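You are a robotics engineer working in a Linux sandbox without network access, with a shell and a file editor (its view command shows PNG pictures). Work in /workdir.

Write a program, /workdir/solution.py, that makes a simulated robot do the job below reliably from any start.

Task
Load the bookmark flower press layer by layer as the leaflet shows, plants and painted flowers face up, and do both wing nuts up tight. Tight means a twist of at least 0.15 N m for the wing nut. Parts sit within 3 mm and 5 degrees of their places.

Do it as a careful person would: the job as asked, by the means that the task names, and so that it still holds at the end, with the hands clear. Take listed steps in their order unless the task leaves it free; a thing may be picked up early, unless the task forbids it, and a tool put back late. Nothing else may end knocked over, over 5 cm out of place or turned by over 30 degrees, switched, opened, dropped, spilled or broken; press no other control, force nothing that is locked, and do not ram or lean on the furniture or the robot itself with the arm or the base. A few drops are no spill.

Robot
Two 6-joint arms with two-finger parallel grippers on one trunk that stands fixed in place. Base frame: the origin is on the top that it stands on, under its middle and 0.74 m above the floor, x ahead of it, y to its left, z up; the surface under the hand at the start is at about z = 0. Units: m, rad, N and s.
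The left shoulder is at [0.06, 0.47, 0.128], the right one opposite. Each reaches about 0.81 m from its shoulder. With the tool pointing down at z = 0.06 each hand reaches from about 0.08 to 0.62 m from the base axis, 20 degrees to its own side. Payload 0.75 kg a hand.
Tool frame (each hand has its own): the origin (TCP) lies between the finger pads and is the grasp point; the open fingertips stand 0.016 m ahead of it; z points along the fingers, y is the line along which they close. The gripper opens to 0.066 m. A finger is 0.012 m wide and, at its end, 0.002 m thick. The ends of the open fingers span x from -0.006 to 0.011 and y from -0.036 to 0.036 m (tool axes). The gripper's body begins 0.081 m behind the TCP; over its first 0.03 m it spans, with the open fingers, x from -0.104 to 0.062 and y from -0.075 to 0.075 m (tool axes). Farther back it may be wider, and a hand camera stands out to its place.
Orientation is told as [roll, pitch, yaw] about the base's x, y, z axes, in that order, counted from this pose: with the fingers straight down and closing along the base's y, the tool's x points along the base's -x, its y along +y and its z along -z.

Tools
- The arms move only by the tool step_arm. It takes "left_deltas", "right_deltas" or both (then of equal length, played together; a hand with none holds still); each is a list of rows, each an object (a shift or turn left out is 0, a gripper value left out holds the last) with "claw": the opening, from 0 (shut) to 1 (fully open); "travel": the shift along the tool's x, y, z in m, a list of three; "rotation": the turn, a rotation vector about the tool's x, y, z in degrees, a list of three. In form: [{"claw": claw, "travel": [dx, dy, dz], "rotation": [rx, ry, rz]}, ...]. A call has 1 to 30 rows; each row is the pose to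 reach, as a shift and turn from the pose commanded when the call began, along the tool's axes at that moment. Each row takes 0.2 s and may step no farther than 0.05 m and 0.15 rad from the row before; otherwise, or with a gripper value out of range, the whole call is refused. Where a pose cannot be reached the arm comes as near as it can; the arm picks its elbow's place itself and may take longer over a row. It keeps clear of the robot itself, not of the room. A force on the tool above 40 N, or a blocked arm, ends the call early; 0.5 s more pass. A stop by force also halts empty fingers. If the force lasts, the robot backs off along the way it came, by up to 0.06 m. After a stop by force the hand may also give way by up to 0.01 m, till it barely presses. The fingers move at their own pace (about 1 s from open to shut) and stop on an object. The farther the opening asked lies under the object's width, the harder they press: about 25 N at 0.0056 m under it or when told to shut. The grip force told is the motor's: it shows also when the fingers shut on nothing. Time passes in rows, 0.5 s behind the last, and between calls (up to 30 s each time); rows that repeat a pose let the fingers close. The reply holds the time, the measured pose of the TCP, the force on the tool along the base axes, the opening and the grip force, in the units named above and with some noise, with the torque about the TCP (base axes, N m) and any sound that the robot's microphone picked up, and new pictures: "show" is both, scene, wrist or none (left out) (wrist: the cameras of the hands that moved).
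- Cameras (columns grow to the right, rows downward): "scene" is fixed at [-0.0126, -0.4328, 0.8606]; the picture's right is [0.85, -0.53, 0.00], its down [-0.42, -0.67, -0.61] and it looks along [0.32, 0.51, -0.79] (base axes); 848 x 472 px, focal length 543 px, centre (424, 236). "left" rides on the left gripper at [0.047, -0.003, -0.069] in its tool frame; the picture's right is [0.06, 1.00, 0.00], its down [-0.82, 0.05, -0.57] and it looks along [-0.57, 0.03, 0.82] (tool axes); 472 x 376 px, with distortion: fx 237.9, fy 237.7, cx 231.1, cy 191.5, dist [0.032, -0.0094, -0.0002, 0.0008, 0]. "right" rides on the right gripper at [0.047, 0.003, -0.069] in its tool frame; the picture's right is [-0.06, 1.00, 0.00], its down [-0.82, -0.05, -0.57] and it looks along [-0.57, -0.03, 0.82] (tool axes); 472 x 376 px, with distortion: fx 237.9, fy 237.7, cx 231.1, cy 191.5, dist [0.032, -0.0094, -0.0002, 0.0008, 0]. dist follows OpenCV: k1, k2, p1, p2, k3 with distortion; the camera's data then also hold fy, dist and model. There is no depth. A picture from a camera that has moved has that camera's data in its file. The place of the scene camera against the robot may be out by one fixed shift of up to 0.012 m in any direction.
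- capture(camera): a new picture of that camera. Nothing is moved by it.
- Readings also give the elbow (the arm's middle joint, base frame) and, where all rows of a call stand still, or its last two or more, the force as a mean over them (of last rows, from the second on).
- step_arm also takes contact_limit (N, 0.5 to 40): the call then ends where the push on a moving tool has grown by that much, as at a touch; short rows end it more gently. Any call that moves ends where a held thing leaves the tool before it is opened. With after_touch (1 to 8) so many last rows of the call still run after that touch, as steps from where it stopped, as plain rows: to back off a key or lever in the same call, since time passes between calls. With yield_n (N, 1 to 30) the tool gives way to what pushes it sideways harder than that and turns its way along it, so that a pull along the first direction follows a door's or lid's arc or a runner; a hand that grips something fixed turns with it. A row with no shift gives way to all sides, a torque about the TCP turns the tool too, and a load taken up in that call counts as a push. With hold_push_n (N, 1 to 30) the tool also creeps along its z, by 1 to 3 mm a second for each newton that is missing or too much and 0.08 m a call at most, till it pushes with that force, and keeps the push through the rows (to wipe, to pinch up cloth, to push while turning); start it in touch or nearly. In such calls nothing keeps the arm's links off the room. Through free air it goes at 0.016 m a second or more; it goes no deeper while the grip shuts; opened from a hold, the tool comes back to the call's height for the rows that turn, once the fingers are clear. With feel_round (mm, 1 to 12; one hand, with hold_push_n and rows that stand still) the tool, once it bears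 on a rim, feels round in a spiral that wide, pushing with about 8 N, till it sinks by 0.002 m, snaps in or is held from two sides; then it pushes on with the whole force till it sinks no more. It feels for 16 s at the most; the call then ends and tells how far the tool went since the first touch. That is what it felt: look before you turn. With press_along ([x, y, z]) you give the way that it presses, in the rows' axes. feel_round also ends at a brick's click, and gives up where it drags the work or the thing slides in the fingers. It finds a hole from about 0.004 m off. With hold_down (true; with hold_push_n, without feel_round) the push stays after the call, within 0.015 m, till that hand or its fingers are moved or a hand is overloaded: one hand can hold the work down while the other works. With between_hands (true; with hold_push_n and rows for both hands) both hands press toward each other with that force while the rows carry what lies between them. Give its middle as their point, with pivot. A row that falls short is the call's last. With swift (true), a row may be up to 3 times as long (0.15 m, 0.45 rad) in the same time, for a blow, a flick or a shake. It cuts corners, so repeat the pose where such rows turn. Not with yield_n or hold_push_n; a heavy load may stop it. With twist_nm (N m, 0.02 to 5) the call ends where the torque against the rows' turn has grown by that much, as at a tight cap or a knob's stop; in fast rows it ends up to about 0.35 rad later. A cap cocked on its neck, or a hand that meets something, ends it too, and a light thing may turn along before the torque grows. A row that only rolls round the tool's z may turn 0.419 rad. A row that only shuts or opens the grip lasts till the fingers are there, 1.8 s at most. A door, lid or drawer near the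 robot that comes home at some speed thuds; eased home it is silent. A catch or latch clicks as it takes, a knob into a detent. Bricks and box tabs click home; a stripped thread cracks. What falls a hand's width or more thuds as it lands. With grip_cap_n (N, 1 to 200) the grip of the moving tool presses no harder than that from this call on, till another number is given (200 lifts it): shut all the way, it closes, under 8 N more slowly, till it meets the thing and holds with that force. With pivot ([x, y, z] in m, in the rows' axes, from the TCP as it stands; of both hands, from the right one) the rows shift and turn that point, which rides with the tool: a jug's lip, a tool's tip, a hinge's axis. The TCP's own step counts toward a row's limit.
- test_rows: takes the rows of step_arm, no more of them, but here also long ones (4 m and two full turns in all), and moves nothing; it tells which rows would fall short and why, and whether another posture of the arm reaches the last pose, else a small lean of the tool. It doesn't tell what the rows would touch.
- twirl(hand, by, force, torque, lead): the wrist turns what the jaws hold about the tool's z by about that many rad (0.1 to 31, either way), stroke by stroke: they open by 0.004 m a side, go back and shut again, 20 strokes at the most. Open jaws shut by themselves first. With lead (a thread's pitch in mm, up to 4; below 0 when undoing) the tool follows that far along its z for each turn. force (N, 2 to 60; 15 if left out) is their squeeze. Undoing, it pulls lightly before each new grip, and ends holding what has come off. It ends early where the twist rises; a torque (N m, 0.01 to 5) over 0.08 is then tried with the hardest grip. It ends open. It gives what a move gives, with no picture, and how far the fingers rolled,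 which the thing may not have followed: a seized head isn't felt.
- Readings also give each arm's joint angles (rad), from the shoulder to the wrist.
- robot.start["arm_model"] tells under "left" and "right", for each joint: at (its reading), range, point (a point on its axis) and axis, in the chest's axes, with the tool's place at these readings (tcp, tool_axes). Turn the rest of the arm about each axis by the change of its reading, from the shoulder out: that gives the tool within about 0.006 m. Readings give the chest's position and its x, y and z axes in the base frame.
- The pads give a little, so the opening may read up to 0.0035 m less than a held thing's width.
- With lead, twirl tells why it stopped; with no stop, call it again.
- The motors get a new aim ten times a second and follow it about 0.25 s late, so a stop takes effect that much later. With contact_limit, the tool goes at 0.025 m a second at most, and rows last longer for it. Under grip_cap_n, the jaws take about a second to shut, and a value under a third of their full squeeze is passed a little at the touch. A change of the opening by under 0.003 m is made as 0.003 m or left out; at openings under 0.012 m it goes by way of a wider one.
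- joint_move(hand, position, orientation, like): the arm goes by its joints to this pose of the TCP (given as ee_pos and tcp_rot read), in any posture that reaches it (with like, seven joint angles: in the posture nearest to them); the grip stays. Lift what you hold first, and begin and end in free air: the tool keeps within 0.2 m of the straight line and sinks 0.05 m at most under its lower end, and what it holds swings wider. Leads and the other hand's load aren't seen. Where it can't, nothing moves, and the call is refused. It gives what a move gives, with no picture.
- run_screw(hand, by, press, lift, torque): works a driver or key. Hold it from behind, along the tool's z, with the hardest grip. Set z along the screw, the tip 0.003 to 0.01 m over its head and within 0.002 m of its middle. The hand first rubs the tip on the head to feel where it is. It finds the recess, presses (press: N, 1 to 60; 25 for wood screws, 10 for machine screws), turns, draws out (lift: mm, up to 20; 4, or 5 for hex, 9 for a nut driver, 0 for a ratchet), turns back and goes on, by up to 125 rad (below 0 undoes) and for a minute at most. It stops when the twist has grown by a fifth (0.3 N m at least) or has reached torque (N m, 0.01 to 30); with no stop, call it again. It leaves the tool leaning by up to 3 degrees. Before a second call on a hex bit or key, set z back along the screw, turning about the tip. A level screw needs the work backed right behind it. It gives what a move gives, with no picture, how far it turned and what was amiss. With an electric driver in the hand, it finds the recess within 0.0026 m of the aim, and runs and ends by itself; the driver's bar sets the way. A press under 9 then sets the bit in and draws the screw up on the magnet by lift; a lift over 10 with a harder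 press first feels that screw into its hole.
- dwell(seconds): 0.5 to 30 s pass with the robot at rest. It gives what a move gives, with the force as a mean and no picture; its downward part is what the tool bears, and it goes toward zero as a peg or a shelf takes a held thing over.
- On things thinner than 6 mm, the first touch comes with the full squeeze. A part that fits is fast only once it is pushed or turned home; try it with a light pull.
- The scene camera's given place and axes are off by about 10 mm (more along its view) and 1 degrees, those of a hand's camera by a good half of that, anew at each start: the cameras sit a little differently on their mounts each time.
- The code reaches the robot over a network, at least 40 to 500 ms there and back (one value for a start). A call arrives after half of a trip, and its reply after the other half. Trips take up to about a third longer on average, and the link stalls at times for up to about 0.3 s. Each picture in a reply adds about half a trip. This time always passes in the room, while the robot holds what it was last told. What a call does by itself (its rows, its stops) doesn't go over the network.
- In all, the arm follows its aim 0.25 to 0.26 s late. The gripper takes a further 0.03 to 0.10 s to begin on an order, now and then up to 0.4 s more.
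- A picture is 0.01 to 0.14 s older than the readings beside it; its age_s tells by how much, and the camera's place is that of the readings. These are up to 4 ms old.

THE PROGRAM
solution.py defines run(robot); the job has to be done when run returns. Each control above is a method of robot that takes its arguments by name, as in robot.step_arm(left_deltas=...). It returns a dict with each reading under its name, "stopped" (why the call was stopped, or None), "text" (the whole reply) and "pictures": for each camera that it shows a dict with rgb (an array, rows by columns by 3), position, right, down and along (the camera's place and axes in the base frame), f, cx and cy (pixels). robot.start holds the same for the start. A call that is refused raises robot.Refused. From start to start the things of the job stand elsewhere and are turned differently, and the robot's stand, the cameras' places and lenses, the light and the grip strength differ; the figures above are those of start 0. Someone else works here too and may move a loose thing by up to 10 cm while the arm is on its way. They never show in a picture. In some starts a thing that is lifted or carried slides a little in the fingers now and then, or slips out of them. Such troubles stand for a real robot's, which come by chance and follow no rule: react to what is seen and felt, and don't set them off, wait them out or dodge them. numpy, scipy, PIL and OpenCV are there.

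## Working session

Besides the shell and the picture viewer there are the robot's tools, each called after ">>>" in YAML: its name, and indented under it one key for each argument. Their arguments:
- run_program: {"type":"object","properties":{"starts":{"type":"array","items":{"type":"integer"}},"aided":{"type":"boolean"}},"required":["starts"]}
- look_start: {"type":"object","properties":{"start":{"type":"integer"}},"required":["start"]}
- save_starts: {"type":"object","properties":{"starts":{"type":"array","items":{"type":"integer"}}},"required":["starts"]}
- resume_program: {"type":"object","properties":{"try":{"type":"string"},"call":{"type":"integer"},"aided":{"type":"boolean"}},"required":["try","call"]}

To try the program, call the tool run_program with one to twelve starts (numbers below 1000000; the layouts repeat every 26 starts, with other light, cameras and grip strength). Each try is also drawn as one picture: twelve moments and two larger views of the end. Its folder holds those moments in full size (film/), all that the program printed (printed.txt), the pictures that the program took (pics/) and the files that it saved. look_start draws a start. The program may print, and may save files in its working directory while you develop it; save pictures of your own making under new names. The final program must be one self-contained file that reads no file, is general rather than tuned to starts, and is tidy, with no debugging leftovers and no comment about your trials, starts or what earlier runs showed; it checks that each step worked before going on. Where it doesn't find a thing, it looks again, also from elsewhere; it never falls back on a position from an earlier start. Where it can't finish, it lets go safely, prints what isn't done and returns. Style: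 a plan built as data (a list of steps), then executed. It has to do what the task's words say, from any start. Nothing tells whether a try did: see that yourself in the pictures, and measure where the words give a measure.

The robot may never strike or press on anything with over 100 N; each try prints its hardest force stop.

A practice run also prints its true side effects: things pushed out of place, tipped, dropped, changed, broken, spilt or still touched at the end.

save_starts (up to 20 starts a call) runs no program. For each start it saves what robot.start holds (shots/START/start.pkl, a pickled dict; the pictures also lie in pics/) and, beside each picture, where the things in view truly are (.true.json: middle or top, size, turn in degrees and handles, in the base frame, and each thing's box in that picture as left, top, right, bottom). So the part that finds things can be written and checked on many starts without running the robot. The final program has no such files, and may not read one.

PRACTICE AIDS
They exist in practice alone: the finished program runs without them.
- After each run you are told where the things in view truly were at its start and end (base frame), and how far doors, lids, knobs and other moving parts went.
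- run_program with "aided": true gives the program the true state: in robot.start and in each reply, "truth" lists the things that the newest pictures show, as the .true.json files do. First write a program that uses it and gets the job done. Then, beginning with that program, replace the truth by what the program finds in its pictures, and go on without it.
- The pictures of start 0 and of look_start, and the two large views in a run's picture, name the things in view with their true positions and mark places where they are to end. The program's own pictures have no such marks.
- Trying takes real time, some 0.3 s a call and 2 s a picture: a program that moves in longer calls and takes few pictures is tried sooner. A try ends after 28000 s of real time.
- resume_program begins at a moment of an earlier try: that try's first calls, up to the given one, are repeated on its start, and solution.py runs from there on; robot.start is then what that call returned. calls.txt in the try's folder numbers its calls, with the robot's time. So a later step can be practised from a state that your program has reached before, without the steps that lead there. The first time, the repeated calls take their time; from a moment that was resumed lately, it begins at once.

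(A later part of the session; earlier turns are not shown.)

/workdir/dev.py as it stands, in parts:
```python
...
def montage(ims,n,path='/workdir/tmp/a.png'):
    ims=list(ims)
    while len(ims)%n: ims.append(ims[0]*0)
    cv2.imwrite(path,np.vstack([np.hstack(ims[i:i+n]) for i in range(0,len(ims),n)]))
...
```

View /workdir/tmp/a.png

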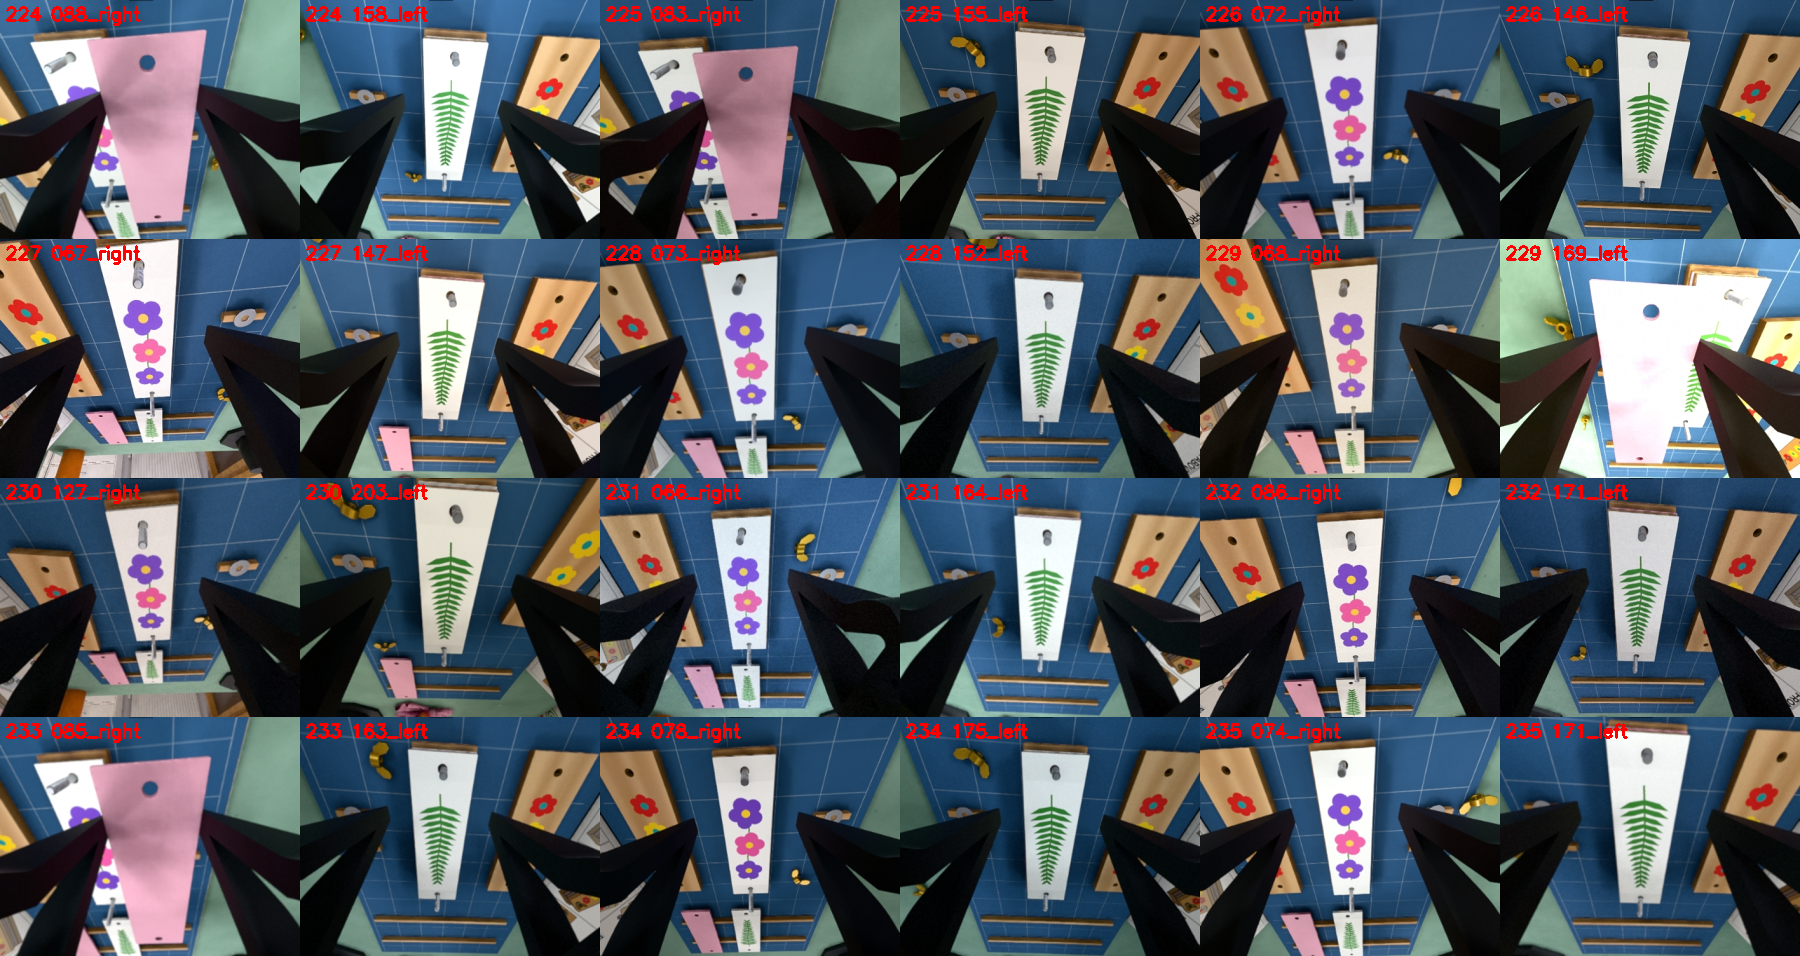

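```bash
cd /workdir; python - <<'E'
from dev import *
fs=[f for f in sorted(glob.glob('runs/044_start235/pics/*.png')) if 338<=int(f.split('/')[-1][:3])<=387]
ims=[]
for f in fs:
    im=cv2.resize(cv2.imread(f),(300,239),interpolation=cv2.INTER_AREA); cv2.putText(im,f.split('/')[-1][:-4],(5,20),0,.6,(0,0,255),2); ims.append(im)
montage(ims,7)
E
cmp solution.py runs/044_start224/solution.py && echo unchanged
```

```text
unchanged
```

View /workdir/tmp/a.png

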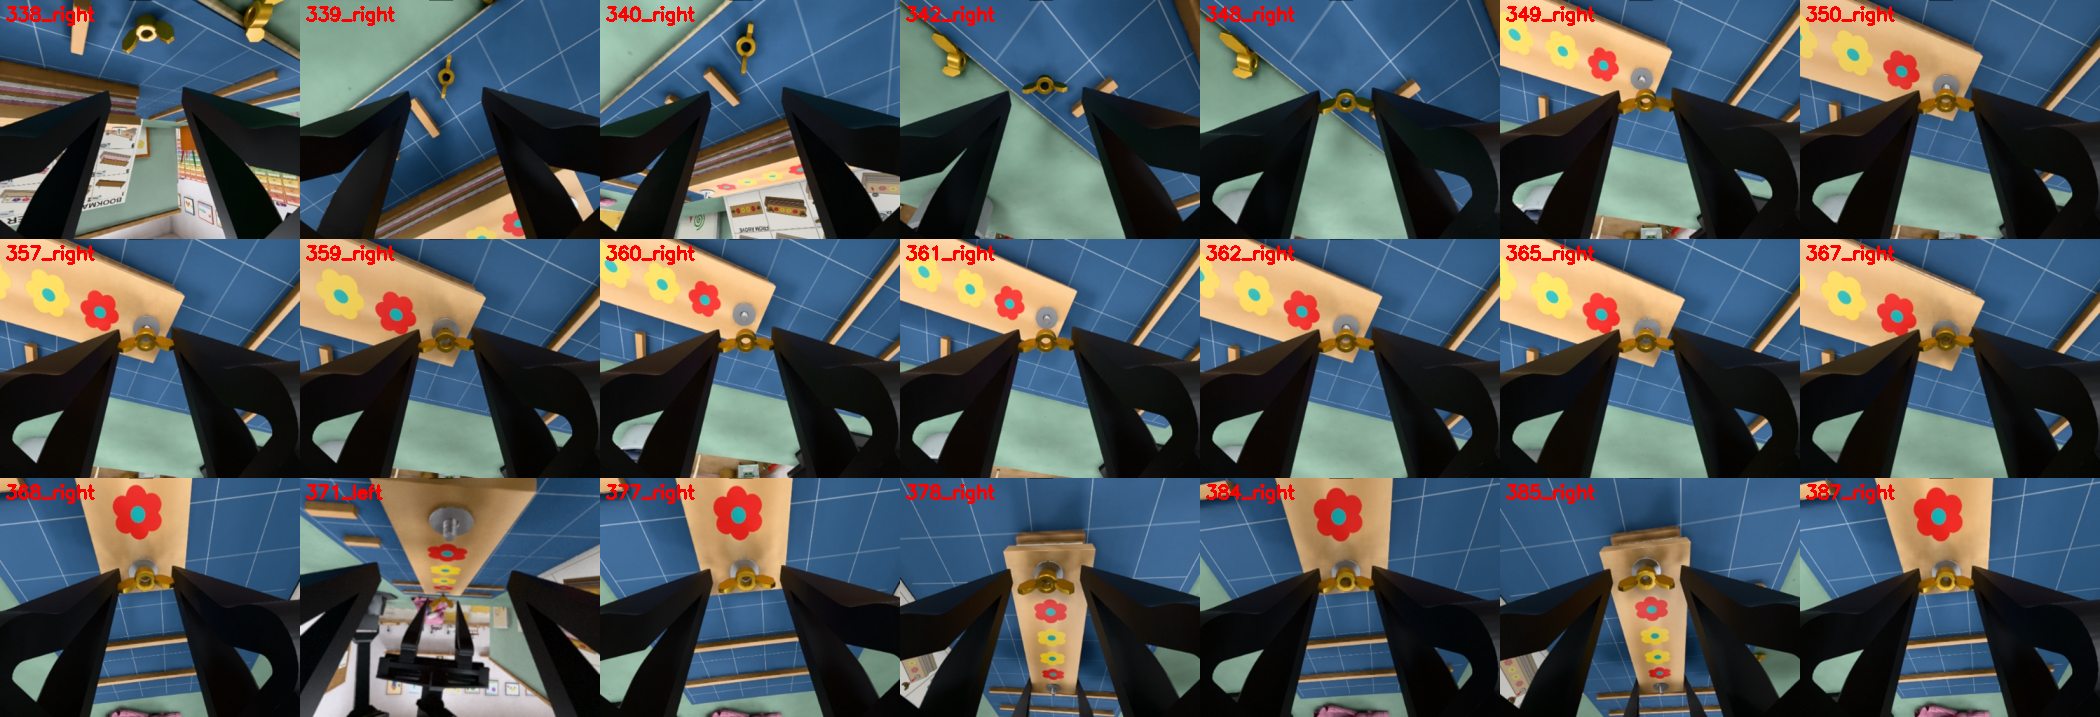

